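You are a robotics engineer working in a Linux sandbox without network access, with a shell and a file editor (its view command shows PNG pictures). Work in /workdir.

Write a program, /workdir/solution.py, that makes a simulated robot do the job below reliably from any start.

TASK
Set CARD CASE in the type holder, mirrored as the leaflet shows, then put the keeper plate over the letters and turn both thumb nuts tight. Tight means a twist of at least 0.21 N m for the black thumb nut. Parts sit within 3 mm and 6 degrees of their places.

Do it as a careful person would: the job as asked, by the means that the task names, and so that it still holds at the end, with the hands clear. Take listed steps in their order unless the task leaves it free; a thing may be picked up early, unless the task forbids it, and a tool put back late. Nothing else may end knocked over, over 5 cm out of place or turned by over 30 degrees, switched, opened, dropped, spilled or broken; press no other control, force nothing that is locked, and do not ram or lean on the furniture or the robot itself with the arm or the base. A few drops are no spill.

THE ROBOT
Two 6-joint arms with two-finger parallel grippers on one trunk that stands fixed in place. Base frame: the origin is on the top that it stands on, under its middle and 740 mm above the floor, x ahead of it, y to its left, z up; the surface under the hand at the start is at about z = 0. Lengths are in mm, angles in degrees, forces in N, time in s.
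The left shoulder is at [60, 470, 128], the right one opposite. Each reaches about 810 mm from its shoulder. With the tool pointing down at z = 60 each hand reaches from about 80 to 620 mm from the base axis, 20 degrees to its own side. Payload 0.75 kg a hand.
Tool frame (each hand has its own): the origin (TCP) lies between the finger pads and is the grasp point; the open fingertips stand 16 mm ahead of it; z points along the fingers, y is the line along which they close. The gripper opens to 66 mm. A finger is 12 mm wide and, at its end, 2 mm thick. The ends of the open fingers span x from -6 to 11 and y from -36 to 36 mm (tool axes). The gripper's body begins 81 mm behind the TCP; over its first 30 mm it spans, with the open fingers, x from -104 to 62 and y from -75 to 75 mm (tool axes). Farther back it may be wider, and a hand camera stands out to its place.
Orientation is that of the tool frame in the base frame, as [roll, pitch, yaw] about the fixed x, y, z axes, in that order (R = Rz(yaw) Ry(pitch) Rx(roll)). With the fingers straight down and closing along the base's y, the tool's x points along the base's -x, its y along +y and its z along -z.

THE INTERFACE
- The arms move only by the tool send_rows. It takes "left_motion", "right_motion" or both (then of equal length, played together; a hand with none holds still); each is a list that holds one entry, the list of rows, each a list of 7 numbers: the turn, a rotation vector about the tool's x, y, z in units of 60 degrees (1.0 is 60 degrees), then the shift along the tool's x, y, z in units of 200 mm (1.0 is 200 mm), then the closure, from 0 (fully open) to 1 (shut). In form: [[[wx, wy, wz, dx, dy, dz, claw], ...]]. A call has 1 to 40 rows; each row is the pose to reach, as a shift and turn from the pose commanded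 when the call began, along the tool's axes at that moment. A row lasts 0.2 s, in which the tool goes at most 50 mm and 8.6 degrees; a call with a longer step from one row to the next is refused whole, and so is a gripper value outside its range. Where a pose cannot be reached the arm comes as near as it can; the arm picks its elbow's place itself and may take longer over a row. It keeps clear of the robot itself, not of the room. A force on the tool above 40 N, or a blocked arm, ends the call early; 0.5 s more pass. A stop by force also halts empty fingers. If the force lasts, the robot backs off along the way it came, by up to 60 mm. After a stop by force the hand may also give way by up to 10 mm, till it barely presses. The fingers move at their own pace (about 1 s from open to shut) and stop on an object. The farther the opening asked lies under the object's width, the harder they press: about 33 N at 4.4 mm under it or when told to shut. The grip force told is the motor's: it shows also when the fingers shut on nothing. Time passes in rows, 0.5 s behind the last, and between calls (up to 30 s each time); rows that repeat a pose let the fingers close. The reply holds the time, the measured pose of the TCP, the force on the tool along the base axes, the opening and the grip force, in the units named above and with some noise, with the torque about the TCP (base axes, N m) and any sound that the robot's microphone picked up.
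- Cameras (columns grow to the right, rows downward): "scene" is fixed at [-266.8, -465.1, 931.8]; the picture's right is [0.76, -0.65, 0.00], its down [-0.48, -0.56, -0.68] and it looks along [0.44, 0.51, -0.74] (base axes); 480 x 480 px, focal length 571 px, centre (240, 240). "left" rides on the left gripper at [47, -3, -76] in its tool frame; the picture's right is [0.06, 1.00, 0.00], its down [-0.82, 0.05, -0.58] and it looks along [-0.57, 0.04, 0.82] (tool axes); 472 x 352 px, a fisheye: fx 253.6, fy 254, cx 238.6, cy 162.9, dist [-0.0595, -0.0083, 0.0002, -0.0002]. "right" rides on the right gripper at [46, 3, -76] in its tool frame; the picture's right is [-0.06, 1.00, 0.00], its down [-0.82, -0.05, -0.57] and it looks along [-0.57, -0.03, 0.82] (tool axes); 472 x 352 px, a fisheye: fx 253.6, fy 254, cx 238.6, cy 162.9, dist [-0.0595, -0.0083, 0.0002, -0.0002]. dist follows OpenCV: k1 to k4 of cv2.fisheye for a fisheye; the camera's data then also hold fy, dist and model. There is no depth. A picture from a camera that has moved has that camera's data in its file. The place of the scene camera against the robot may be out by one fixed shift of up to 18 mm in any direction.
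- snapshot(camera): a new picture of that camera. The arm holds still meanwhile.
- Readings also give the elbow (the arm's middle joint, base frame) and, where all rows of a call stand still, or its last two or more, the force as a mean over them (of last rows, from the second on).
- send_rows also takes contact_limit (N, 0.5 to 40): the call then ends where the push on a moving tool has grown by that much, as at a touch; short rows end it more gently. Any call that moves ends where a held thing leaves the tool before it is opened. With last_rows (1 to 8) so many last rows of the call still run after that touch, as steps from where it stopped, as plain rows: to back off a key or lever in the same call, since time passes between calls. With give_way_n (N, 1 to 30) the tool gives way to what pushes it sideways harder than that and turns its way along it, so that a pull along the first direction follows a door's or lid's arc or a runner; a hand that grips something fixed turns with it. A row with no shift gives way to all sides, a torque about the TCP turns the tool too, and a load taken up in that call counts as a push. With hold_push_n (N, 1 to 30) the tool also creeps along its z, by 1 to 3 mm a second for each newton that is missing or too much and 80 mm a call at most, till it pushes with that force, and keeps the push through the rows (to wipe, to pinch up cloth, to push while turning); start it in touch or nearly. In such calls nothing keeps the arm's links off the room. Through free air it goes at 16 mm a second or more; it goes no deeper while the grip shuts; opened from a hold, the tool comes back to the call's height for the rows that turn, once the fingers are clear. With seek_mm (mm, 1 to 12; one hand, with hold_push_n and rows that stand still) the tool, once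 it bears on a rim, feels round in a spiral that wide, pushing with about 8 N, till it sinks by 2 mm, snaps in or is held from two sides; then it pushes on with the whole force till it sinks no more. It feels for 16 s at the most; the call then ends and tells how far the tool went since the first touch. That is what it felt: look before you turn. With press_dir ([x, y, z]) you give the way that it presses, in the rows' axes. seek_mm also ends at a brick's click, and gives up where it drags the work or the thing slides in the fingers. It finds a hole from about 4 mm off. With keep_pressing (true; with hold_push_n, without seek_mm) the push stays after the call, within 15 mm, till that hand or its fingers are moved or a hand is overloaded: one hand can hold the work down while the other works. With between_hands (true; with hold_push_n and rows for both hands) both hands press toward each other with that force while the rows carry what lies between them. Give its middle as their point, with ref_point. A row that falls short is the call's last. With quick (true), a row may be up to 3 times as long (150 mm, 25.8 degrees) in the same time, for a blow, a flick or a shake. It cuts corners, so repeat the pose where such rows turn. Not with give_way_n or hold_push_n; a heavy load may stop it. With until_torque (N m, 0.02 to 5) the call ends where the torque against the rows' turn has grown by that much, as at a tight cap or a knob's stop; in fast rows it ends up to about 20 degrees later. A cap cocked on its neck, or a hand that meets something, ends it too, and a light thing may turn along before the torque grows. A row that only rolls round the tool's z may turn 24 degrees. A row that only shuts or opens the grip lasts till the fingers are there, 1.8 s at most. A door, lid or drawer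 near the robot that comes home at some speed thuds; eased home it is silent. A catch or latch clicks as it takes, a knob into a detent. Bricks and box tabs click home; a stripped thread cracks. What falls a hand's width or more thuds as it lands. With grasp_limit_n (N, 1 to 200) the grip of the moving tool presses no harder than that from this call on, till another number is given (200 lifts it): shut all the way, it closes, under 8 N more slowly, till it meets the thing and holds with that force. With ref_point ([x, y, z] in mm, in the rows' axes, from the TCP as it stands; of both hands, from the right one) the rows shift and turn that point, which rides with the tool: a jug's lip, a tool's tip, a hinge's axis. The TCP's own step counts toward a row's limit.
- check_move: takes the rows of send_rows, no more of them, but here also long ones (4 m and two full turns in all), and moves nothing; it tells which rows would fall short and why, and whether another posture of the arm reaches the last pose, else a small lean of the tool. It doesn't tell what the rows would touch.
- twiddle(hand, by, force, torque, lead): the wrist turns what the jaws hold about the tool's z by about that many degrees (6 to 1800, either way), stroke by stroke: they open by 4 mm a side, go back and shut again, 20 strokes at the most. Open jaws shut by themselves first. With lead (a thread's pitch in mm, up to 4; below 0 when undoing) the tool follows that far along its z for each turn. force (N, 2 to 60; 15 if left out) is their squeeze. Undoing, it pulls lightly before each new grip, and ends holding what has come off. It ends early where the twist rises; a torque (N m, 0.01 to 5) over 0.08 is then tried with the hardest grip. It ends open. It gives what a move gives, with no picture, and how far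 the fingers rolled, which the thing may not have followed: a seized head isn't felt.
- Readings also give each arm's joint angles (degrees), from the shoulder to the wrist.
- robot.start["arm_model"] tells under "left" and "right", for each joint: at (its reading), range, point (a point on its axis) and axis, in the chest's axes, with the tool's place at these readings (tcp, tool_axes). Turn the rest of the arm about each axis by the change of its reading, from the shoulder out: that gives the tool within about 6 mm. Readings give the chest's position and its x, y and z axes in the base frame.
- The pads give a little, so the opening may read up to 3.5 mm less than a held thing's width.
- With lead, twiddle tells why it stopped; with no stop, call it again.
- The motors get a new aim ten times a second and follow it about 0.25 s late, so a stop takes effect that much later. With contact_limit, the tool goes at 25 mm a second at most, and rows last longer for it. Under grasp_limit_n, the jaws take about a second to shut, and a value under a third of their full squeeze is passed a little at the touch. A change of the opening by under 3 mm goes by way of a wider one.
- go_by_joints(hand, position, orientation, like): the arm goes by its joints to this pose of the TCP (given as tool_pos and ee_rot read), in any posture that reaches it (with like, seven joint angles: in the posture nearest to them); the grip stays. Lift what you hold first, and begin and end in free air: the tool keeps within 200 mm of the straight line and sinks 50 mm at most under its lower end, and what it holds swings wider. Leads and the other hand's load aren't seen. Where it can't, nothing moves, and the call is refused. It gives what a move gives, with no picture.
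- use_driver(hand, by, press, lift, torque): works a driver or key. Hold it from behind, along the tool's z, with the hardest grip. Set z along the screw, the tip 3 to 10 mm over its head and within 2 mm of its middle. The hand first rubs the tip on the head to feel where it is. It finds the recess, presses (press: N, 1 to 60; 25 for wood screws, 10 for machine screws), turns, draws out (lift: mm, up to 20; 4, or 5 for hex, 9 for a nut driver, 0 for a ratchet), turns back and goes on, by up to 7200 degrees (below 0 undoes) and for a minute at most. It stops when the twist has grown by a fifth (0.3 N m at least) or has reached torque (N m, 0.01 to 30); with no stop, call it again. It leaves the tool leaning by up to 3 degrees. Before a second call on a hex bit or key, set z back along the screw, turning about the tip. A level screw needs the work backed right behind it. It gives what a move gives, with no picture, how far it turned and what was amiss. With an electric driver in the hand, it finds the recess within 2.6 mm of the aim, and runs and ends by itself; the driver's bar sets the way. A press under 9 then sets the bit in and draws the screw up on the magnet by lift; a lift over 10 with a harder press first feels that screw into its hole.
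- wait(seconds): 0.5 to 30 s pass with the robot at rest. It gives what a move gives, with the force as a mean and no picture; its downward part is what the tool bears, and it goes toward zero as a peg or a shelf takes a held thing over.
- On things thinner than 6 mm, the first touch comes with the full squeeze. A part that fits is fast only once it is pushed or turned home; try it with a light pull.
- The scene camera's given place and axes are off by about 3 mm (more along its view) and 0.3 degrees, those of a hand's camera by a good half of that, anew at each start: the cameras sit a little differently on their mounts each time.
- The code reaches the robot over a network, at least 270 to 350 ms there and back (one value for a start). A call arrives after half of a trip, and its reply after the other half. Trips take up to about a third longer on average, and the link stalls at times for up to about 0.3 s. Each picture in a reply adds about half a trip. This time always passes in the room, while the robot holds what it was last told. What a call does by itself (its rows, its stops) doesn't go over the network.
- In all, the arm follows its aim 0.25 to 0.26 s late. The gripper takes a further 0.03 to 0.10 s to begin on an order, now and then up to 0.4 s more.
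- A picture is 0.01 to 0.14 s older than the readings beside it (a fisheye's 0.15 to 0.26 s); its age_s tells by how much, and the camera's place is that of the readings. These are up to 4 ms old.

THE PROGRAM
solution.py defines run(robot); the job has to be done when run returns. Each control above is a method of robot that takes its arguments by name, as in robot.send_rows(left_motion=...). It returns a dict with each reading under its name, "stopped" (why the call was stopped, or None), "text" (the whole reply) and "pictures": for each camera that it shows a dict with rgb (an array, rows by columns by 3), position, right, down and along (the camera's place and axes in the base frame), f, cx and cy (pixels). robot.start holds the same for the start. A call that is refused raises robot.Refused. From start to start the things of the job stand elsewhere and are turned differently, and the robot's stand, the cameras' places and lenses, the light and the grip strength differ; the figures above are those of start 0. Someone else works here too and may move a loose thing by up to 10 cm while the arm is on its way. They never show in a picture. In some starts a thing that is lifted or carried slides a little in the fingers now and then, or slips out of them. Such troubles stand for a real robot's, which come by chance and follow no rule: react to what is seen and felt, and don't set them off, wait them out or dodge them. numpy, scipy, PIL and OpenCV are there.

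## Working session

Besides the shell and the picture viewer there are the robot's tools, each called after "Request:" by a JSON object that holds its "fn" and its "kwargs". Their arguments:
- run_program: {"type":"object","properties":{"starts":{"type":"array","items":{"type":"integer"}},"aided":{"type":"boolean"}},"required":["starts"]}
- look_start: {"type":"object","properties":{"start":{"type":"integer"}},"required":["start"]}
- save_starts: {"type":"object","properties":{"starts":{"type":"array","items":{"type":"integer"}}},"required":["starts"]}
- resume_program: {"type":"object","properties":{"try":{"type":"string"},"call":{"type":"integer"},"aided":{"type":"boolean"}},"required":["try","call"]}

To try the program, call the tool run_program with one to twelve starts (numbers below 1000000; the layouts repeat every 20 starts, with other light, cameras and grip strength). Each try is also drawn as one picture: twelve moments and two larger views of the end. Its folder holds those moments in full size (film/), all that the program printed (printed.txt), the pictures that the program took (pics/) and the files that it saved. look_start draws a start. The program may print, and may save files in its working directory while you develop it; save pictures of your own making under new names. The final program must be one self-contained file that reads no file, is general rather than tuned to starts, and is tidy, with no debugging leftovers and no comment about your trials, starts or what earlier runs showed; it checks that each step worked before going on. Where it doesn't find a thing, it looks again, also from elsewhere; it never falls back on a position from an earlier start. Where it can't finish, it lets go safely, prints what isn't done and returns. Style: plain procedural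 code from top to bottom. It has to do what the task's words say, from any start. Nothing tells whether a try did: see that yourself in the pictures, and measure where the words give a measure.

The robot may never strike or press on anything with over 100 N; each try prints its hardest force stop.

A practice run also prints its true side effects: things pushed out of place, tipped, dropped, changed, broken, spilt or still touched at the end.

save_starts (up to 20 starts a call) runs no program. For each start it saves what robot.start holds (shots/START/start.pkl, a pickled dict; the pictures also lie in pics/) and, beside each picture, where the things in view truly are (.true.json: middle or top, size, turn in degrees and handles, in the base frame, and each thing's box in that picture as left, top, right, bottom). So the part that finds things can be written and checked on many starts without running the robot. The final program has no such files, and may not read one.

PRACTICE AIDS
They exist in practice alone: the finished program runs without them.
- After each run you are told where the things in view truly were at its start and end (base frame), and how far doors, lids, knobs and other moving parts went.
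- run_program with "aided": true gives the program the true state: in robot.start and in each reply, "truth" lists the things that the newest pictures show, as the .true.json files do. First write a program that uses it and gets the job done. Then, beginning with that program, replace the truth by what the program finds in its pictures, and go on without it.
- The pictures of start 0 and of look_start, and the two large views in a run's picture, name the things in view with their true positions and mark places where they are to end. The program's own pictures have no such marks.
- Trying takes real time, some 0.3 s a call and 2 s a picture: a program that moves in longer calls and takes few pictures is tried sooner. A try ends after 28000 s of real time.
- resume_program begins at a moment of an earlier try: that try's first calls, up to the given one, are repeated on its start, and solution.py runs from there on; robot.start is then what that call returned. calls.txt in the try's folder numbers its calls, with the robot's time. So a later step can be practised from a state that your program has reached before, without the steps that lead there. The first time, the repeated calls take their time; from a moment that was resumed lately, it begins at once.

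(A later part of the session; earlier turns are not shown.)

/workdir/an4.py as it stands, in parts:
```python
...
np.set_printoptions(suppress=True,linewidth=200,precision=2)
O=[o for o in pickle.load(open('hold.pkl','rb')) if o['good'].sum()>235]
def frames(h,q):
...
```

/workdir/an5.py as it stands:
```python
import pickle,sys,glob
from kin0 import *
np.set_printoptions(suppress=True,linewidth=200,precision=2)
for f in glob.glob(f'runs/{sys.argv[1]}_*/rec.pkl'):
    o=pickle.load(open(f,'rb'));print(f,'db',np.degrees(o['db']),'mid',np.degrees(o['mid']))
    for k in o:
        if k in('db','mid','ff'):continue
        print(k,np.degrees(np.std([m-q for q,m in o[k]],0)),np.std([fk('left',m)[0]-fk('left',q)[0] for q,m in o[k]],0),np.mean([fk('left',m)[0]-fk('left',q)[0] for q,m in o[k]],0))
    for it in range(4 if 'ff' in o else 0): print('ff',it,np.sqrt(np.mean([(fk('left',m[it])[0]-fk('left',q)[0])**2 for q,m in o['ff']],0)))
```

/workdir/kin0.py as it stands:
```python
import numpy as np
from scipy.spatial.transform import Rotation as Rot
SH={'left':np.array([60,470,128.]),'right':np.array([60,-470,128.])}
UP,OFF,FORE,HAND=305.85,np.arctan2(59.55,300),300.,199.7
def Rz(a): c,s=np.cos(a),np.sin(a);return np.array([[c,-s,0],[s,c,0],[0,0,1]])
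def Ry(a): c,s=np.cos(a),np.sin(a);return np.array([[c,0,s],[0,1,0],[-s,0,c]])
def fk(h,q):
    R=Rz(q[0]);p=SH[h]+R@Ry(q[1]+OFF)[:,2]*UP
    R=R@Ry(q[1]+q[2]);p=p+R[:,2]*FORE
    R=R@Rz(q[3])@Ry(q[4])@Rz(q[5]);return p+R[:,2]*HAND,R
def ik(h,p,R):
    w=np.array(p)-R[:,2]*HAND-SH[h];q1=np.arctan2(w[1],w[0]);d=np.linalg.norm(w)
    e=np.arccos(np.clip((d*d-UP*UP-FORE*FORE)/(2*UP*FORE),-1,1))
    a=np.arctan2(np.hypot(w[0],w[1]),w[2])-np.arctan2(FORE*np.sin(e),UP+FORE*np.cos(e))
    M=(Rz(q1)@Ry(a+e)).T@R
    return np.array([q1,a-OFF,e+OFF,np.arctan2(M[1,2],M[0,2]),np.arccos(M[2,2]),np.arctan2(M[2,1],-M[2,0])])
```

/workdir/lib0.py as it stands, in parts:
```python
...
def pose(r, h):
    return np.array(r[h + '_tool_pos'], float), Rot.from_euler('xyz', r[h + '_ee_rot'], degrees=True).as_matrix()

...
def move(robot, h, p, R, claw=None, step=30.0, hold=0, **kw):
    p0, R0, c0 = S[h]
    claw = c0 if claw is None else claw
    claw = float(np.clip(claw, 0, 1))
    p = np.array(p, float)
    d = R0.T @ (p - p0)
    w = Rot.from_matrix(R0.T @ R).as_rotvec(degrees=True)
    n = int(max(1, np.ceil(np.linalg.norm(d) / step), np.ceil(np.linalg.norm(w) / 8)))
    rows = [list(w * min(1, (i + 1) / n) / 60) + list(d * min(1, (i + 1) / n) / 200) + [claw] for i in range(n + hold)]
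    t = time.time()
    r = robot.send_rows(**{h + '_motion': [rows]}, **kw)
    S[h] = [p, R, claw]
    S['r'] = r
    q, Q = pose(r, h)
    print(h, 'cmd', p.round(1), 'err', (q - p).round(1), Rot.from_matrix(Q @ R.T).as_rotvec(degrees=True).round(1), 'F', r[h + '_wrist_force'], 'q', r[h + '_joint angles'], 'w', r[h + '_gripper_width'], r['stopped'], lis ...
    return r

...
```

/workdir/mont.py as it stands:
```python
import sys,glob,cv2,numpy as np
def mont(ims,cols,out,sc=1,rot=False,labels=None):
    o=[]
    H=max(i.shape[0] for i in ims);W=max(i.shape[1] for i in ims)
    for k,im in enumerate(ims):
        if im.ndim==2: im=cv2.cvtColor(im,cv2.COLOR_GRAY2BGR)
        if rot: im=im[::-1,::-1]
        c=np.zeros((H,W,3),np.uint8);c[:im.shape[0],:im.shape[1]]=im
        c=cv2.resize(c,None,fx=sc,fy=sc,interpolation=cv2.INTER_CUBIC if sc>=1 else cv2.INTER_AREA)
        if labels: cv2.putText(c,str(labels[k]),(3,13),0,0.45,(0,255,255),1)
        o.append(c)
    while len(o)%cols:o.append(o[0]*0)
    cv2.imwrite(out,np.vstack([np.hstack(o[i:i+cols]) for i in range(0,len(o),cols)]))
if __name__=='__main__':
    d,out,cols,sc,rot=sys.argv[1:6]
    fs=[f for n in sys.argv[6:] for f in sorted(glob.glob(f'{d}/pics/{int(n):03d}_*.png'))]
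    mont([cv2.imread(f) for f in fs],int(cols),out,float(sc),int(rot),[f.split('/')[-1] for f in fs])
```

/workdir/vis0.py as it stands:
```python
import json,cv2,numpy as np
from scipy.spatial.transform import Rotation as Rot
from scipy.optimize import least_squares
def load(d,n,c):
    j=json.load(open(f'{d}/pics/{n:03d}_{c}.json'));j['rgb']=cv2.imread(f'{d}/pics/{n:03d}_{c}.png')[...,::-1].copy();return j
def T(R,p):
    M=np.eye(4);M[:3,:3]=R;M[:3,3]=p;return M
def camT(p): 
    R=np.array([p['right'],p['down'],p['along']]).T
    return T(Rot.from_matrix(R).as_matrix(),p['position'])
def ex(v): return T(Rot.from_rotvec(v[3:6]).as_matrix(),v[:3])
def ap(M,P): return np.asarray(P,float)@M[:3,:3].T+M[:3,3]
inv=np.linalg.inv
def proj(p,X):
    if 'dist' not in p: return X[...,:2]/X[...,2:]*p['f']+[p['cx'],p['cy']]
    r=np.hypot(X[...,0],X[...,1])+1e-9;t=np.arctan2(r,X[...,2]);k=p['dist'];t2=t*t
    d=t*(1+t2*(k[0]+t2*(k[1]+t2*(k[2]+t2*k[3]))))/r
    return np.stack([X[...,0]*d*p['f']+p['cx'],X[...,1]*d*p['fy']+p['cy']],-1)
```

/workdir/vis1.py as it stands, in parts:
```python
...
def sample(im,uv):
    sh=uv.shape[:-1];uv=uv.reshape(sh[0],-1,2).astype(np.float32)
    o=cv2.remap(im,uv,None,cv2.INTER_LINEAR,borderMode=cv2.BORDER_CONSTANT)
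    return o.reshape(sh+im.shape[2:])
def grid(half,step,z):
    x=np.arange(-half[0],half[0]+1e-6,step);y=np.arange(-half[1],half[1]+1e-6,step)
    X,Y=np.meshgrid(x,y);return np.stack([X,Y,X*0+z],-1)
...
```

Request:
{"fn": "run_program", "kwargs": {"starts": [0,4,13], "aided": true}}

```text
start 0: the program crashed; ended at 11 s after 6 calls; force stops 0; side effects: none; picture: runs/008_start0/film.png
truly, at the start (base frame, mm): brass letter c block middle [128.0, 160.0, 13.0], turned -141.0 degrees; brass letter a block middle [102.0, 69.0, 13.0], turned 142.0 degrees; brass letter r block middle [188.0, 445.0, 13.0], turned 13.0 degrees; brass letter d block middle [123.0, -121.0, 13.0], turned 70.0 degrees; brass letter c block middle [319.0, 71.0, 13.0], turned 107.0 degrees; brass letter a block middle [300.0, -9.0, 13.0], turned -175.0 degrees; brass letter s block middle [175.0, -43.0, 13.0], turned -72.0 degrees; brass letter e block middle [233.0, 368.0, 13.0], turned -156.0 degrees; blue keeper plate middle [268.0, -257.0, 18.0], turned -4.0 degrees; black thumb nut middle [260.0, -46.0, 8.0], turned -177.0 degrees; black thumb nut middle [329.0, 252.0, 8.0], turned 96.0 degrees; brass letter n block middle [310.0, 335.0, 13.0], turned -94.0 degrees; plate rest middle [268.0, -257.0, 7.0], turned -95.0 degrees; leaflet middle [489.0, 102.0, 133.0], turned -94.0 degrees; brass letter p block middle [215.0, -125.0, 13.0], turned -85.0 degrees
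truly, at the end (base frame, mm): brass letter c block middle [128.0, 160.0, 13.0], turned -141.0 degrees; brass letter a block middle [102.0, 69.0, 13.0], turned 142.0 degrees; brass letter r block middle [188.0, 445.0, 13.0], turned 13.0 degrees; brass letter d block middle [123.0, -121.0, 13.0], turned 70.0 degrees; brass letter c block middle [319.0, 71.0, 13.0], turned 107.0 degrees; brass letter a block middle [300.0, -9.0, 13.0], turned -175.0 degrees; brass letter s block middle [175.0, -43.0, 13.0], turned -72.0 degrees; brass letter e block middle [233.0, 368.0, 13.0], turned -156.0 degrees; blue keeper plate middle [268.0, -257.0, 18.0], turned -4.0 degrees; black thumb nut middle [260.0, -46.0, 8.0], turned -177.0 degrees; black thumb nut middle [329.0, 252.0, 8.0], turned 96.0 degrees; brass letter p block middle [215.0, -125.0, 13.0], turned -85.0 degrees; plate rest middle [268.0, -257.0, 7.0], turned -95.0 degrees; leaflet middle [489.0, 102.0, 133.0], turned -94.0 degrees; brass letter n block middle [310.0, 335.0, 13.0], turned -94.0 degrees
Traceback (most recent call last):
  File "solution.py", line 85, in run
    out[k].append((q,send([q+db*a for a in pat]+[q])))
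                     ~~~~^^^^^^^^^^^^^^^^^^^^^^^^^^^
  File "solution.py", line 71, in send
    r=robot.send_rows(left_motion=[rows]);cur[0]=qs[-1]
Refused: row 1 steps farther than a row can; nothing moved

start 4: the program crashed; ended at 12 s after 6 calls; force stops 0; side effects: none; picture: runs/008_start4/film.png
truly, at the start (base frame, mm): brass letter c block middle [141.0, 163.0, 13.0], turned -102.0 degrees; brass letter a block middle [207.0, 190.0, 13.0], turned 99.0 degrees; brass letter r block middle [385.0, 176.0, 13.0], turned 151.0 degrees; brass letter d block middle [175.0, -183.0, 13.0], turned -177.0 degrees; brass letter c block middle [413.0, -112.0, 13.0], turned -87.0 degrees; brass letter a block middle [378.0, -35.0, 13.0], turned 172.0 degrees; brass letter s block middle [430.0, 300.0, 13.0], turned 160.0 degrees; brass letter e block middle [347.0, 156.0, 13.0], turned -24.0 degrees; blue keeper plate middle [482.0, -308.0, 18.0], turned 29.0 degrees; black thumb nut middle [264.0, -49.0, 8.0], turned -88.0 degrees; brass letter p block middle [315.0, -225.0, 13.0], turned -85.0 degrees; brass letter n block middle [410.0, 235.0, 13.0], turned -94.0 degrees; plate rest middle [482.0, -308.0, 7.0], turned -62.0 degrees; leaflet middle [609.0, 21.0, 133.0], turned -86.0 degrees
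truly, at the end (base frame, mm): brass letter c block middle [141.0, 163.0, 13.0], turned -102.0 degrees; brass letter a block middle [207.0, 190.0, 13.0], turned 99.0 degrees; brass letter r block middle [385.0, 176.0, 13.0], turned 151.0 degrees; brass letter d block middle [175.0, -183.0, 13.0], turned -177.0 degrees; brass letter c block middle [413.0, -112.0, 13.0], turned -87.0 degrees; brass letter a block middle [378.0, -35.0, 13.0], turned 172.0 degrees; brass letter s block middle [430.0, 300.0, 13.0], turned 160.0 degrees; brass letter e block middle [347.0, 156.0, 13.0], turned -24.0 degrees; blue keeper plate middle [482.0, -308.0, 18.0], turned 29.0 degrees; black thumb nut middle [264.0, -49.0, 8.0], turned -88.0 degrees; black thumb nut middle [446.0, 5.0, 8.0], turned 104.0 degrees; brass letter p block middle [315.0, -225.0, 13.0], turned -85.0 degrees; brass letter n block middle [410.0, 235.0, 13.0], turned -94.0 degrees; plate rest middle [482.0, -308.0, 7.0], turned -62.0 degrees; leaflet middle [609.0, 21.0, 133.0], turned -86.0 degrees
Traceback (most recent call last):
  File "solution.py", line 85, in run
    out[k].append((q,send([q+db*a for a in pat]+[q])))
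                     ~~~~^^^^^^^^^^^^^^^^^^^^^^^^^^^
  File "solution.py", line 71, in send
    r=robot.send_rows(left_motion=[rows]);cur[0]=qs[-1]
Refused: row 1 steps farther than a row can; nothing moved

start 13: the program crashed; ended at 12 s after 6 calls; force stops 0; side effects: none; picture: runs/008_start13/film.png
truly, at the start (base frame, mm): brass letter c block middle [224.0, 425.0, 13.0], turned 50.0 degrees; brass letter a block middle [348.0, -65.0, 13.0], turned -15.0 degrees; brass letter r block middle [90.0, 106.0, 13.0], turned -28.0 degrees; brass letter d block middle [350.0, -153.0, 13.0], turned 164.0 degrees; brass letter c block middle [133.0, -138.0, 13.0], turned -102.0 degrees; brass letter a block middle [161.0, 12.0, 13.0], turned 125.0 degrees; brass letter s block middle [421.0, 170.0, 13.0], turned 110.0 degrees; brass letter e block middle [258.0, 281.0, 13.0], turned 41.0 degrees; blue keeper plate middle [339.0, -313.0, 18.0], turned 2.0 degrees; black thumb nut middle [418.0, -94.0, 8.0], turned -162.0 degrees; black thumb nut middle [333.0, -17.0, 8.0], turned -17.0 degrees; brass letter p block middle [265.0, -175.0, 13.0], turned -85.0 degrees; brass letter n block middle [360.0, 285.0, 13.0], turned -94.0 degrees; plate rest middle [339.0, -313.0, 7.0], turned -89.0 degrees; leaflet middle [589.0, -21.0, 133.0], turned -87.0 degrees
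truly, at the end (base frame, mm): brass letter c block middle [224.0, 425.0, 13.0], turned 50.0 degrees; brass letter a block middle [348.0, -65.0, 13.0], turned -15.0 degrees; brass letter r block middle [90.0, 106.0, 13.0], turned -28.0 degrees; brass letter d block middle [350.0, -153.0, 13.0], turned 164.0 degrees; brass letter c block middle [133.0, -138.0, 13.0], turned -102.0 degrees; brass letter a block middle [161.0, 12.0, 13.0], turned 125.0 degrees; brass letter s block middle [421.0, 170.0, 13.0], turned 110.0 degrees; brass letter e block middle [258.0, 281.0, 13.0], turned 41.0 degrees; blue keeper plate middle [339.0, -313.0, 18.0], turned 2.0 degrees; black thumb nut middle [418.0, -94.0, 8.0], turned -162.0 degrees; black thumb nut middle [333.0, -17.0, 8.0], turned -17.0 degrees; plate rest middle [339.0, -313.0, 7.0], turned -89.0 degrees; brass letter p block middle [265.0, -175.0, 13.0], turned -85.0 degrees; brass letter n block middle [360.0, 285.0, 13.0], turned -94.0 degrees; leaflet middle [589.0, -21.0, 133.0], turned -87.0 degrees
Traceback (most recent call last):
  File "solution.py", line 85, in run
    out[k].append((q,send([q+db*a for a in pat]+[q])))
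                     ~~~~^^^^^^^^^^^^^^^^^^^^^^^^^^^
  File "solution.py", line 71, in send
    r=robot.send_rows(left_motion=[rows]);cur[0]=qs[-1]
Refused: row 1 steps farther than a row can; nothing moved
```

```bash
cd /workdir; python3 an5.py 008
```

```text
(no output)
```

```bash
cd /workdir; sed -i "s/^    pats={/    send([q0]);sg=np.array([1,1,-1,1,1,1])\n    pats={/; s/q+db\*a for a in pat/q+db*sg*a for a in pat/" solution.py
```

```text
(no output)
```

Request:
{"fn": "run_program", "kwargs": {"starts": [0,4], "aided": true}}

```text
start 0: the program ran to its end; ended at 223 s after 87 calls; force stops 0; side effects: none; picture: runs/009_start0/film.png
truly, at the start (base frame, mm): brass letter c block middle [128.0, 160.0, 13.0], turned -141.0 degrees; brass letter a block middle [102.0, 69.0, 13.0], turned 142.0 degrees; brass letter r block middle [188.0, 445.0, 13.0], turned 13.0 degrees; brass letter d block middle [123.0, -121.0, 13.0], turned 70.0 degrees; brass letter c block middle [319.0, 71.0, 13.0], turned 107.0 degrees; brass letter a block middle [300.0, -9.0, 13.0], turned -175.0 degrees; brass letter s block middle [175.0, -43.0, 13.0], turned -72.0 degrees; brass letter e block middle [233.0, 368.0, 13.0], turned -156.0 degrees; blue keeper plate middle [268.0, -257.0, 18.0], turned -4.0 degrees; black thumb nut middle [260.0, -46.0, 8.0], turned -177.0 degrees; black thumb nut middle [329.0, 252.0, 8.0], turned 96.0 degrees; brass letter n block middle [310.0, 335.0, 13.0], turned -94.0 degrees; plate rest middle [268.0, -257.0, 7.0], turned -95.0 degrees; leaflet middle [489.0, 102.0, 133.0], turned -94.0 degrees; brass letter p block middle [215.0, -125.0, 13.0], turned -85.0 degrees
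truly, at the end (base frame, mm): brass letter c block middle [128.0, 160.0, 13.0], turned -141.0 degrees; brass letter a block middle [102.0, 69.0, 13.0], turned 142.0 degrees; brass letter r block middle [188.0, 445.0, 13.0], turned 13.0 degrees; brass letter d block middle [123.0, -121.0, 13.0], turned 70.0 degrees; brass letter c block middle [319.0, 71.0, 13.0], turned 107.0 degrees; brass letter a block middle [300.0, -9.0, 13.0], turned -175.0 degrees; brass letter s block middle [175.0, -43.0, 13.0], turned -72.0 degrees; brass letter e block middle [233.0, 368.0, 13.0], turned -156.0 degrees; blue keeper plate middle [268.0, -257.0, 18.0], turned -4.0 degrees; black thumb nut middle [260.0, -46.0, 8.0], turned -177.0 degrees; black thumb nut middle [329.0, 252.0, 8.0], turned 96.0 degrees; brass letter p block middle [215.0, -125.0, 13.0], turned -85.0 degrees; leaflet middle [489.0, 102.0, 133.0], turned -94.0 degrees; plate rest middle [268.0, -257.0, 7.0], turned -95.0 degrees; brass letter n block middle [310.0, 335.0, 13.0], turned -94.0 degrees

start 4: the program ran to its end; ended at 224 s after 87 calls; force stops 0; side effects: none; picture: runs/009_start4/film.png
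truly, at the start (base frame, mm): brass letter c block middle [141.0, 163.0, 13.0], turned -102.0 degrees; brass letter a block middle [207.0, 190.0, 13.0], turned 99.0 degrees; brass letter r block middle [385.0, 176.0, 13.0], turned 151.0 degrees; brass letter d block middle [175.0, -183.0, 13.0], turned -177.0 degrees; brass letter c block middle [413.0, -112.0, 13.0], turned -87.0 degrees; brass letter a block middle [378.0, -35.0, 13.0], turned 172.0 degrees; brass letter s block middle [430.0, 300.0, 13.0], turned 160.0 degrees; brass letter e block middle [347.0, 156.0, 13.0], turned -24.0 degrees; blue keeper plate middle [482.0, -308.0, 18.0], turned 29.0 degrees; black thumb nut middle [264.0, -49.0, 8.0], turned -88.0 degrees; brass letter p block middle [315.0, -225.0, 13.0], turned -85.0 degrees; brass letter n block middle [410.0, 235.0, 13.0], turned -94.0 degrees; plate rest middle [482.0, -308.0, 7.0], turned -62.0 degrees; leaflet middle [609.0, 21.0, 133.0], turned -86.0 degrees
truly, at the end (base frame, mm): brass letter c block middle [141.0, 163.0, 13.0], turned -102.0 degrees; brass letter a block middle [207.0, 190.0, 13.0], turned 99.0 degrees; brass letter r block middle [385.0, 176.0, 13.0], turned 151.0 degrees; brass letter d block middle [175.0, -183.0, 13.0], turned -177.0 degrees; brass letter c block middle [413.0, -112.0, 13.0], turned -87.0 degrees; brass letter a block middle [378.0, -35.0, 13.0], turned 172.0 degrees; brass letter s block middle [430.0, 300.0, 13.0], turned 160.0 degrees; brass letter e block middle [347.0, 156.0, 13.0], turned -24.0 degrees; blue keeper plate middle [482.0, -308.0, 18.0], turned 29.0 degrees; black thumb nut middle [264.0, -49.0, 8.0], turned -88.0 degrees; black thumb nut middle [446.0, 5.0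, 8.0], turned 104.0 degrees; brass letter n block middle [410.0, 235.0, 13.0], turned -94.0 degrees; brass letter p block middle [315.0, -225.0, 13.0], turned -85.0 degrees; plate rest middle [482.0, -308.0, 7.0], turned -62.0 degrees; leaflet middle [609.0, 21.0, 133.0], turned -86.0 degrees
```

```bash
cd /workdir; python3 an5.py 009
```

```text
runs/009_start0/rec.pkl db [0.31 0.74 0.21 0.25 0.36 0.16] mid [-0.49  0.46  0.92  0.08  0.13 -0.65]
a [0.09 0.08 0.17 0.09 0.17 0.16] [0.56 0.77 0.98] [-4.76  3.46 -8.26]
b [0.1  0.14 0.16 0.09 0.14 0.17] [0.78 0.75 1.02] [-5.53  3.75 -8.45]
c [0.08 0.1  0.11 0.1  0.17 0.15] [0.64 0.76 0.78] [-5.38  3.07 -7.98]
d [0.09 0.08 0.11 0.13 0.12 0.18] [0.7  0.74 0.85] [-5.68  3.59 -8.71]
ff 0 [1.22 1.3  2.13]
ff 1 [0.65 0.87 0.92]
ff 2 [0.55 1.11 1.53]
ff 3 [0.98 1.18 1.  ]
runs/009_start4/rec.pkl db [0.16 0.68 0.36 0.31 0.14 0.16] mid [-0.43  0.4   0.38  0.34  0.76 -0.38]
a [0.12 0.08 0.18 0.08 0.08 0.11] [0.92 0.94 0.51] [-4.49  3.18 -5.99]
b [0.04 0.07 0.07 0.09 0.13 0.05] [0.52 0.48 0.46] [-4.47  3.35 -5.95]
c [0.04 0.09 0.11 0.11 0.11 0.12] [0.54 0.71 0.47] [-4.9   3.5  -5.88]
d [0.1  0.07 0.11 0.13 0.12 0.13] [0.84 0.63 0.45] [-4.51  3.13 -5.91]
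ff 0 [0.79 0.78 1.07]
ff 1 [0.89 0.82 0.99]
ff 2 [0.91 0.67 1.53]
ff 3 [1.03 0.78 1.32]
```

```bash
cd /workdir; python3 - <<'E'
import pickle,sys,glob
from kin0 import *
np.set_printoptions(suppress=True,linewidth=200,precision=2)
A=[];B=[]
for f in glob.glob(f'runs/009_*/rec.pkl'):
    o=pickle.load(open(f,'rb'))
    D=[x for k in 'bcd' for x in o[k]]
    J=np.degrees([m-q for q,m in D]);C=np.array([np.r_[fk('left',m)[0]-fk('left',q)[0],Rot.from_matrix(fk('left',m)[1]@fk('left',q)[1].T).as_rotvec(degrees=True)] for q,m in D])
    dq=np.degrees(np.diff([q for q,m in D],axis=0))
    J-=J.mean(0);C-=C.mean(0);A.append(J);B.append(C)
    print('autocorr',(J[1:]*J[:-1]).mean(0)/J.var(0),'vs step',(J[1:]*dq).mean(0)/J.std(0)/dq.std(0))
print(np.corrcoef(np.vstack(A).T));print(np.corrcoef(np.vstack(B).T),np.vstack(B).std(0))
E
```

```text
autocorr [-0.16 -0.06  0.14 -0.06  0.07  0.19] vs step [-0.05 -0.18 -0.34  0.26  0.04  0.16]
autocorr [ 0.18  0.19  0.24 -0.13  0.07 -0.05] vs step [-0.51 -0.3  -0.25 -0.08  0.17 -0.44]
[[ 1.    0.01 -0.12 -0.27  0.3   0.62]
 [ 0.01  1.   -0.49 -0.04 -0.08  0.04]
 [-0.12 -0.49  1.   -0.18 -0.12  0.04]
 [-0.27 -0.04 -0.18  1.   -0.2  -0.37]
 [ 0.3  -0.08 -0.12 -0.2   1.    0.26]
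 [ 0.62  0.04  0.04 -0.37  0.26  1.  ]]
[[ 1.   -0.23  0.33 -0.32 -0.55  0.09]
 [-0.23  1.   -0.29  0.75  0.47 -0.14]
 [ 0.33 -0.29  1.   -0.59 -0.45  0.11]
 [-0.32  0.75 -0.59  1.    0.52 -0.22]
 [-0.55  0.47 -0.45  0.52  1.    0.06]
 [ 0.09 -0.14  0.11 -0.22  0.06  1.  ]] [0.7  0.72 0.74 0.14 0.13 0.11]
```

```bash
cd /workdir; cat > fing.py <<'E'
from vis1 import *
from lib0 import pose
from mont import mont
np.set_printoptions(suppress=True,linewidth=200,precision=2)
D=[]
for s in range(20):
    d=pickle.load(open(f'shots/{s}/start.pkl','rb'))
    for h in('left','right'):
        p=d['pictures'][h];D.append((s*2+(h=='right'),p,inv(T(*pose(d,h)[::-1]))@camT(p),66))
for s in (0,8):
    for l in pickle.load(open(f'runs/006_start{s}/log.pkl','rb')):
        h=l[1]
        if l[0]=='claw' and l[3][h+'_gripper_width']>10: D.append((s*2+(h=='right'),l[2]['pictures'][h],D[s*2+(h=='right')][2],l[3][h+'_gripper_width']))
def model(g,w):
    E=[]
    for sg in(1,-1):
        a=np.array([g[0],w/2+g[1],g[2]]);b=np.array([g[3],w/2+g[4],g[2]]);a2=np.array([g[5],w/2+g[6],-34]);b2=np.array([g[7],w/2+g[8],-24]);c=np.array([g[3],w/2+g[1],g[2]])
        for u,v,n,k in((a,a2,(-1,-1,0),20),(a,c,(0,-1,0),5),(b,b2,(1,0,.3),20)):
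            for t in np.linspace(0,1,k+2)[1:-1]:E.append(np.r_[u+(v-u)*t,(v-u)/np.linalg.norm(v-u),n]*np.tile([1,sg,1],3))
    return np.array(E)
def find(p,M,E,reach):
    uv=proj(p,ap(M,E[:,:3]));t=proj(p,ap(M,E[:,:3]+E[:,3:6]*.1))-uv
    n=t[:,::-1]*[1,-1];n/=np.linalg.norm(n,axis=1)[:,None]
    n*=np.sign(((proj(p,ap(M,E[:,:3]+E[:,6:]*.1))-uv)*n).sum(1))[:,None]
    s=np.arange(-reach-2,reach+2.01,0.5);P=uv[:,None]+s[None,:,None]*n[:,None]
    g=ndi.gaussian_filter1d(sample(p['rgb'].astype(np.float32).mean(-1),P),1.5,axis=1,order=1)*2
    k=np.clip(g.argmax(1),1,len(s)-2);i=np.arange(len(k))
    d=s[k]+.25*(g[i,k+1]-g[i,k-1])/np.maximum(2*g[i,k]-g[i,k-1]-g[i,k+1],1e-3)
    return uv+np.clip(d,-reach,reach)[:,None]*n,n
g=np.array([-6,0,16,6,.5,-18,1,16,14.]);t=np.zeros((40,3))
for reach in(14,8,4,3):
    Ms=lambda t:[inv(T(np.eye(3),t[k])@X) for k,p,X,w in D]
    F=[find(p,M,model(g,w),reach) for (k,p,X,w),M in zip(D,Ms(t))]
    def res(x):
        mm={w:model(x[:9],w) for w in set(d[3] for d in D)}
        return np.concatenate([((proj(p,ap(M,mm[w][:,:3]))-q)*n).sum(1) for (k,p,X,w),M,(q,n) in zip(D,Ms(x[9:].reshape(-1,3)),F)]+[x[9:]*.2,x[9:].reshape(-1,3).sum(0)])
    s=least_squares(res,np.r_[g,t.ravel()],loss='soft_l1',max_nfev=15);g=s.x[:9];t=s.x[9:].reshape(-1,3)
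    print(g,np.median(abs(s.fun)),t.std(0))
for k in(14,15,6,7,30,0):print(k,t[k],D[k][2][:3,:3].T@t[k])
print(abs(t).max(0))
E
python3 fing.py
cat > hh.py <<'E'
from vis1 import *
from mont import mont
O=[o for o in pickle.load(open('hold.pkl','rb')) if o['good'].sum()>235 and o['s']==7]
L=pickle.load(open('runs/005_start7/log.pkl','rb'))
ims=[]
O.sort(key=lambda o:inv(o['M'])[2,3]/abs(inv(o['M'])[1,3]))
for o in O[:3]:
    p=L[o['i']][2]['pictures'][o['h']];c=inv(o['M'])[:3,3];sg=np.sign(c[1]);print(c)
    for y,x0,z0 in((78*sg,20,10),(60*sg,0,28),(-32.7*sg,15,12),(-60*sg,0,28)):
        g=grid((15,15),.075,0);P=np.stack([g[...,0]+x0,g[...,0]*0+y,z0-g[...,1]],-1)
        im=(255*(sample(p['rgb'],proj(p,ap(o['M'],P)))[...,::-1]/255)**(.6 if z0==10 else 1)).astype(np.uint8)
        for z in range(z0-14,z0+15,2):
            r=int(200-(z-z0)/.075);cv2.line(im,(190,r),(210,r),(0,0,255));cv2.putText(im,str(z),(2,r+4),0,.4,(0,0,255))
        ims.append(im)
mont(ims,4,'v/a.png')
E
python3 hh.py
```

```text
[ -1.45   0.13  16.56   8.76   1.28 -18.98   4.44  17.02  18.47] 0.25935746499884604 [1.72 1.5  2.76]
[ -1.31  -0.08  16.47   8.52   1.98 -19.66   4.98  16.58  19.5 ] 0.16331402098523404 [1.79 1.58 2.34]
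[ -1.3   -0.08  16.33   8.58   1.83 -19.48   4.97  16.53  19.65] 0.1557399965694184 [1.72 1.6  2.07]
[ -1.29  -0.07  16.3    8.59   1.84 -19.39   4.96  16.54  19.59] 0.1527676144273387 [1.7  1.61 1.96]
14 [ 0.93  2.55 -2.11] [ 2.6   0.58 -2.17]
15 [ 0.31  1.78 -0.77] [ 1.76  0.1  -0.87]
6 [ 1.28 -0.53 -2.54] [-0.46  0.38 -2.83]
7 [-0.02 -0.03 -0.51] [-0.03  0.31 -0.41]
30 [ 2.27  2.42 -1.82] [ 2.55 -0.69 -2.71]
0 [ 0.46 -1.66  0.63] [-1.63 -0.82  0.2 ]
[3.78 3.67 4.74]
[  7.53179716 151.24387525 192.8091567 ]
[ -9.738653   110.6693753  142.45704763]
[-87.69923983 -85.4770914  135.77464282]
```

View /workdir/v/a.png

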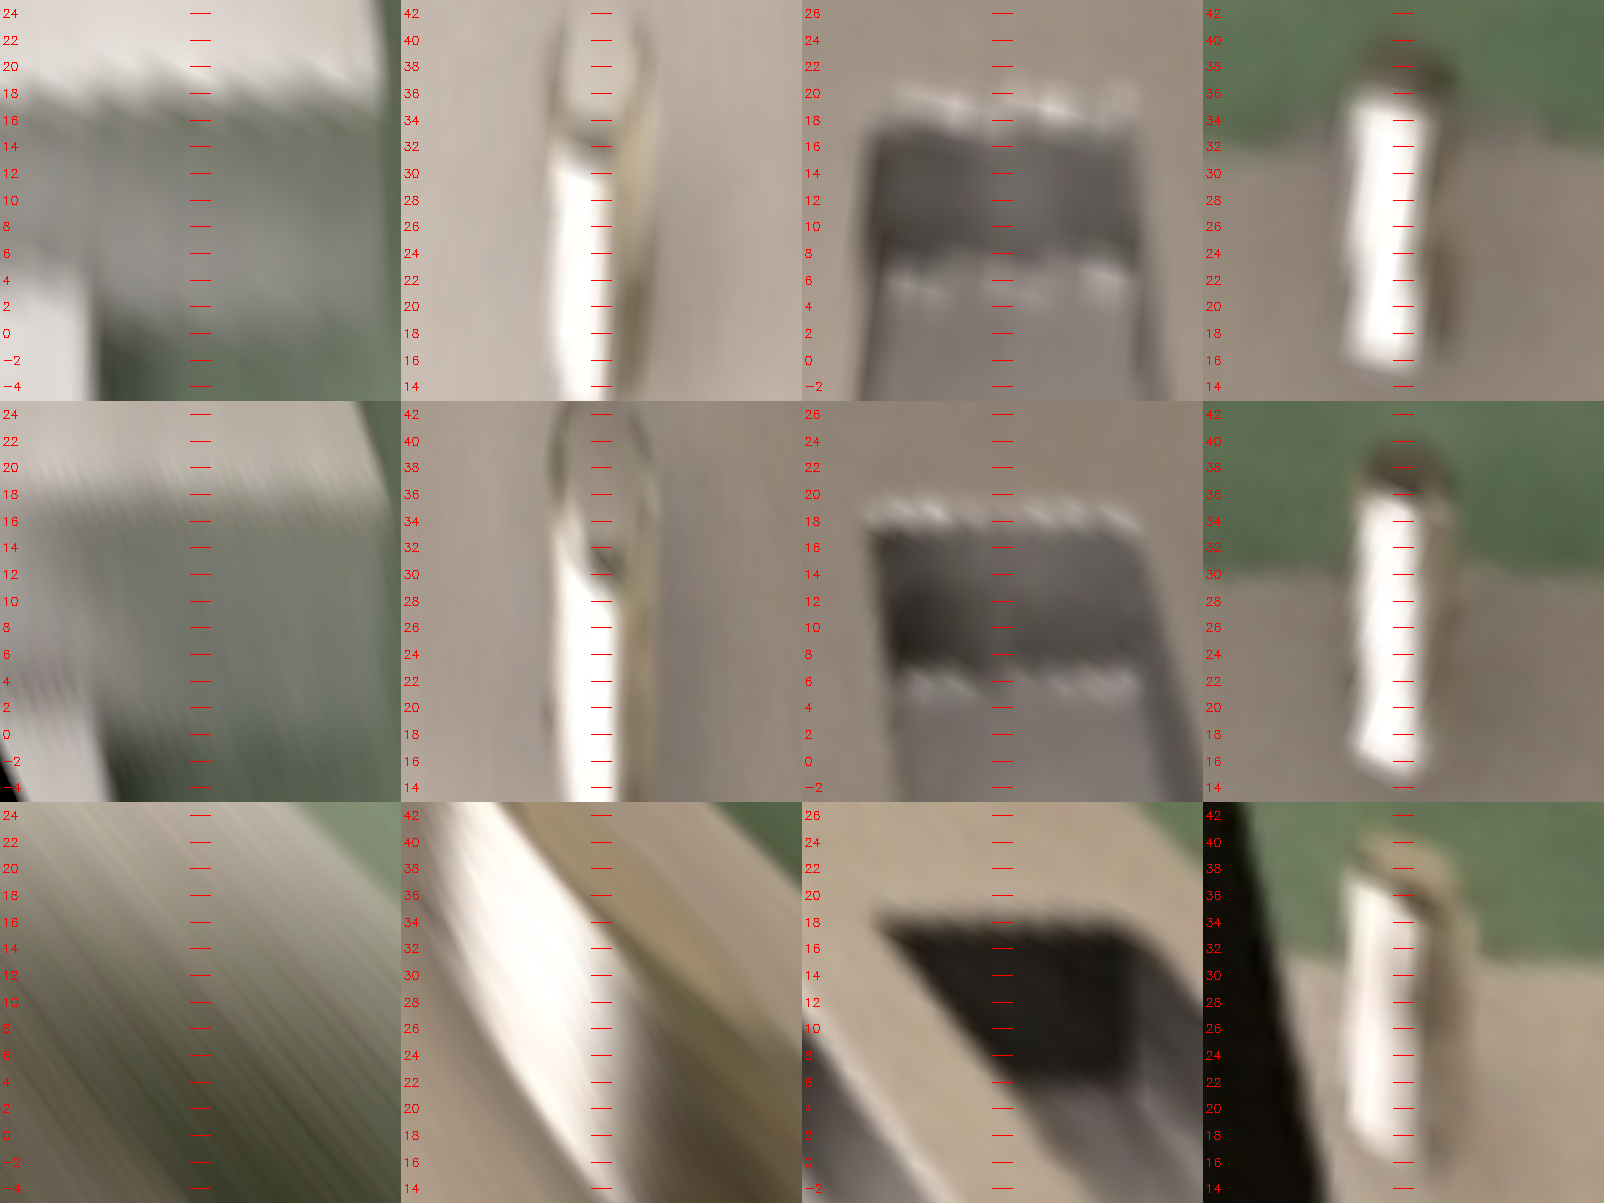

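```bash
cd /workdir && ls && cat kin0.py && cat lib1.py && cat vis0.py
```

```text
an1.py
an2.py
an3.py
an4.py
an5.py
ba0.py
fing.py
gl.pkl
gl0.py
hh.py
hold.pkl
kin0.py
lib0.py
lib1.py
mont.py
pics
runs
shots
solution.py
st_.py
start0
v
vis0.py
vis1.py
import numpy as np
from scipy.spatial.transform import Rotation as Rot
SH={'left':np.array([60,470,128.]),'right':np.array([60,-470,128.])}
UP,OFF,FORE,HAND=305.85,np.arctan2(59.55,300),300.,199.7
def Rz(a): c,s=np.cos(a),np.sin(a);return np.array([[c,-s,0],[s,c,0],[0,0,1]])
def Ry(a): c,s=np.cos(a),np.sin(a);return np.array([[c,0,s],[0,1,0],[-s,0,c]])
def fk(h,q):
    R=Rz(q[0]);p=SH[h]+R@Ry(q[1]+OFF)[:,2]*UP
    R=R@Ry(q[1]+q[2]);p=p+R[:,2]*FORE
    R=R@Rz(q[3])@Ry(q[4])@Rz(q[5]);return p+R[:,2]*HAND,R
def ik(h,p,R):
    w=np.array(p)-R[:,2]*HAND-SH[h];q1=np.arctan2(w[1],w[0]);d=np.linalg.norm(w)
    e=np.arccos(np.clip((d*d-UP*UP-FORE*FORE)/(2*UP*FORE),-1,1))
    a=np.arctan2(np.hypot(w[0],w[1]),w[2])-np.arctan2(FORE*np.sin(e),UP+FORE*np.cos(e))
    M=(Rz(q1)@Ry(a+e)).T@R
    return np.array([q1,a-OFF,e+OFF,np.arctan2(M[1,2],M[0,2]),np.arccos(M[2,2]),np.arctan2(M[2,1],-M[2,0])])
import time, pickle
S = {}
LOG = []
def pose(r, h):
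    return np.array(r[h + '_tool_pos'], float), Rot.from_euler('xyz', r[h + '_ee_rot'], degrees=True).as_matrix()
def down(yaw, tilt=0.0, roll=0.0):
    c, s = np.cos(np.radians(yaw)), np.sin(np.radians(yaw))
    R = np.array([[c, s, 0], [s, -c, 0], [0, 0, -1.0]])
    return R @ Rot.from_euler('yx', [tilt, roll], degrees=True).as_matrix()
def init(robot):
    S['r'] = robot.start
    for h in ('left', 'right'):
        S[h] = [pose(robot.start, h)[0]+[3,0,3], down(180), 0]
def ok(h,p,R):
    q=np.degrees(ik(h,p,R))
    return 25<q[2]<165 and abs(q[3])<90 and 15<q[4]<122 and abs(q[5])<170 and -80<q[1]<67
def move(robot, h, p, R, claw=None, step=30.0, hold=0, **kw):
    p0, R0, c0 = S[h]
    claw = c0 if claw is None else claw
    p = np.array(p, float)
    if not ok(h,p,R):
        print('unreachable',p,np.degrees(ik(h,p,R)).round());return None
    q0,q1=ik(h,p0,R0),ik(h,p,R)
    n=1
    while True:
        Rs=[R0]+[fk(h,q0+(q1-q0)*(i+1)/n)[1] for i in range(n)]
        if np.linalg.norm(p-p0)/n<=step and max(Rot.from_matrix(a.T@b).magnitude() for a,b in zip(Rs,Rs[1:]))<np.radians(8.4):break
        n+=1
    way=[(p0+(p-p0)*(i+1)/n,Rs[i+1]) for i in range(n)]+[(p,R)]*hold
    while way:
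        part,way=way[:40],way[40:]
        rows=[list(Rot.from_matrix(R0.T@b).as_rotvec(degrees=True)/60)+list(R0.T@(a-p0)/200)+[claw] for a,b in part]
        r = robot.send_rows(**{h + '_motion': [rows]}, **kw)
        p0,R0=part[-1]
    S[h] = [p, R, claw]
    S['r'] = r
    if r['stopped']: print(r['stopped'])
    return r
def snap(robot, c, tag=''):
    r = robot.snapshot(camera=c)
    LOG.append((tag, c, r, S['r'], list(S[c]) if c in S else None))
    return r
def dump():
    pickle.dump(LOG, open('log.pkl', 'wb'))
import json,cv2,numpy as np
from scipy.spatial.transform import Rotation as Rot
from scipy.optimize import least_squares
def load(d,n,c):
    j=json.load(open(f'{d}/pics/{n:03d}_{c}.json'));j['rgb']=cv2.imread(f'{d}/pics/{n:03d}_{c}.png')[...,::-1].copy();return j
def T(R,p):
    M=np.eye(4);M[:3,:3]=R;M[:3,3]=p;return M
def camT(p): 
    R=np.array([p['right'],p['down'],p['along']]).T
    return T(Rot.from_matrix(R).as_matrix(),p['position'])
def ex(v): return T(Rot.from_rotvec(v[3:6]).as_matrix(),v[:3])
def ap(M,P): return np.asarray(P,float)@M[:3,:3].T+M[:3,3]
inv=np.linalg.inv
def proj(p,X):
    if 'dist' not in p: return X[...,:2]/X[...,2:]*p['f']+[p['cx'],p['cy']]
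    r=np.hypot(X[...,0],X[...,1])+1e-9;t=np.arctan2(r,X[...,2]);k=p['dist'];t2=t*t
    d=t*(1+t2*(k[0]+t2*(k[1]+t2*(k[2]+t2*k[3]))))/r
    return np.stack([X[...,0]*d*p['f']+p['cx'],X[...,1]*d*p['fy']+p['cy']],-1)
```

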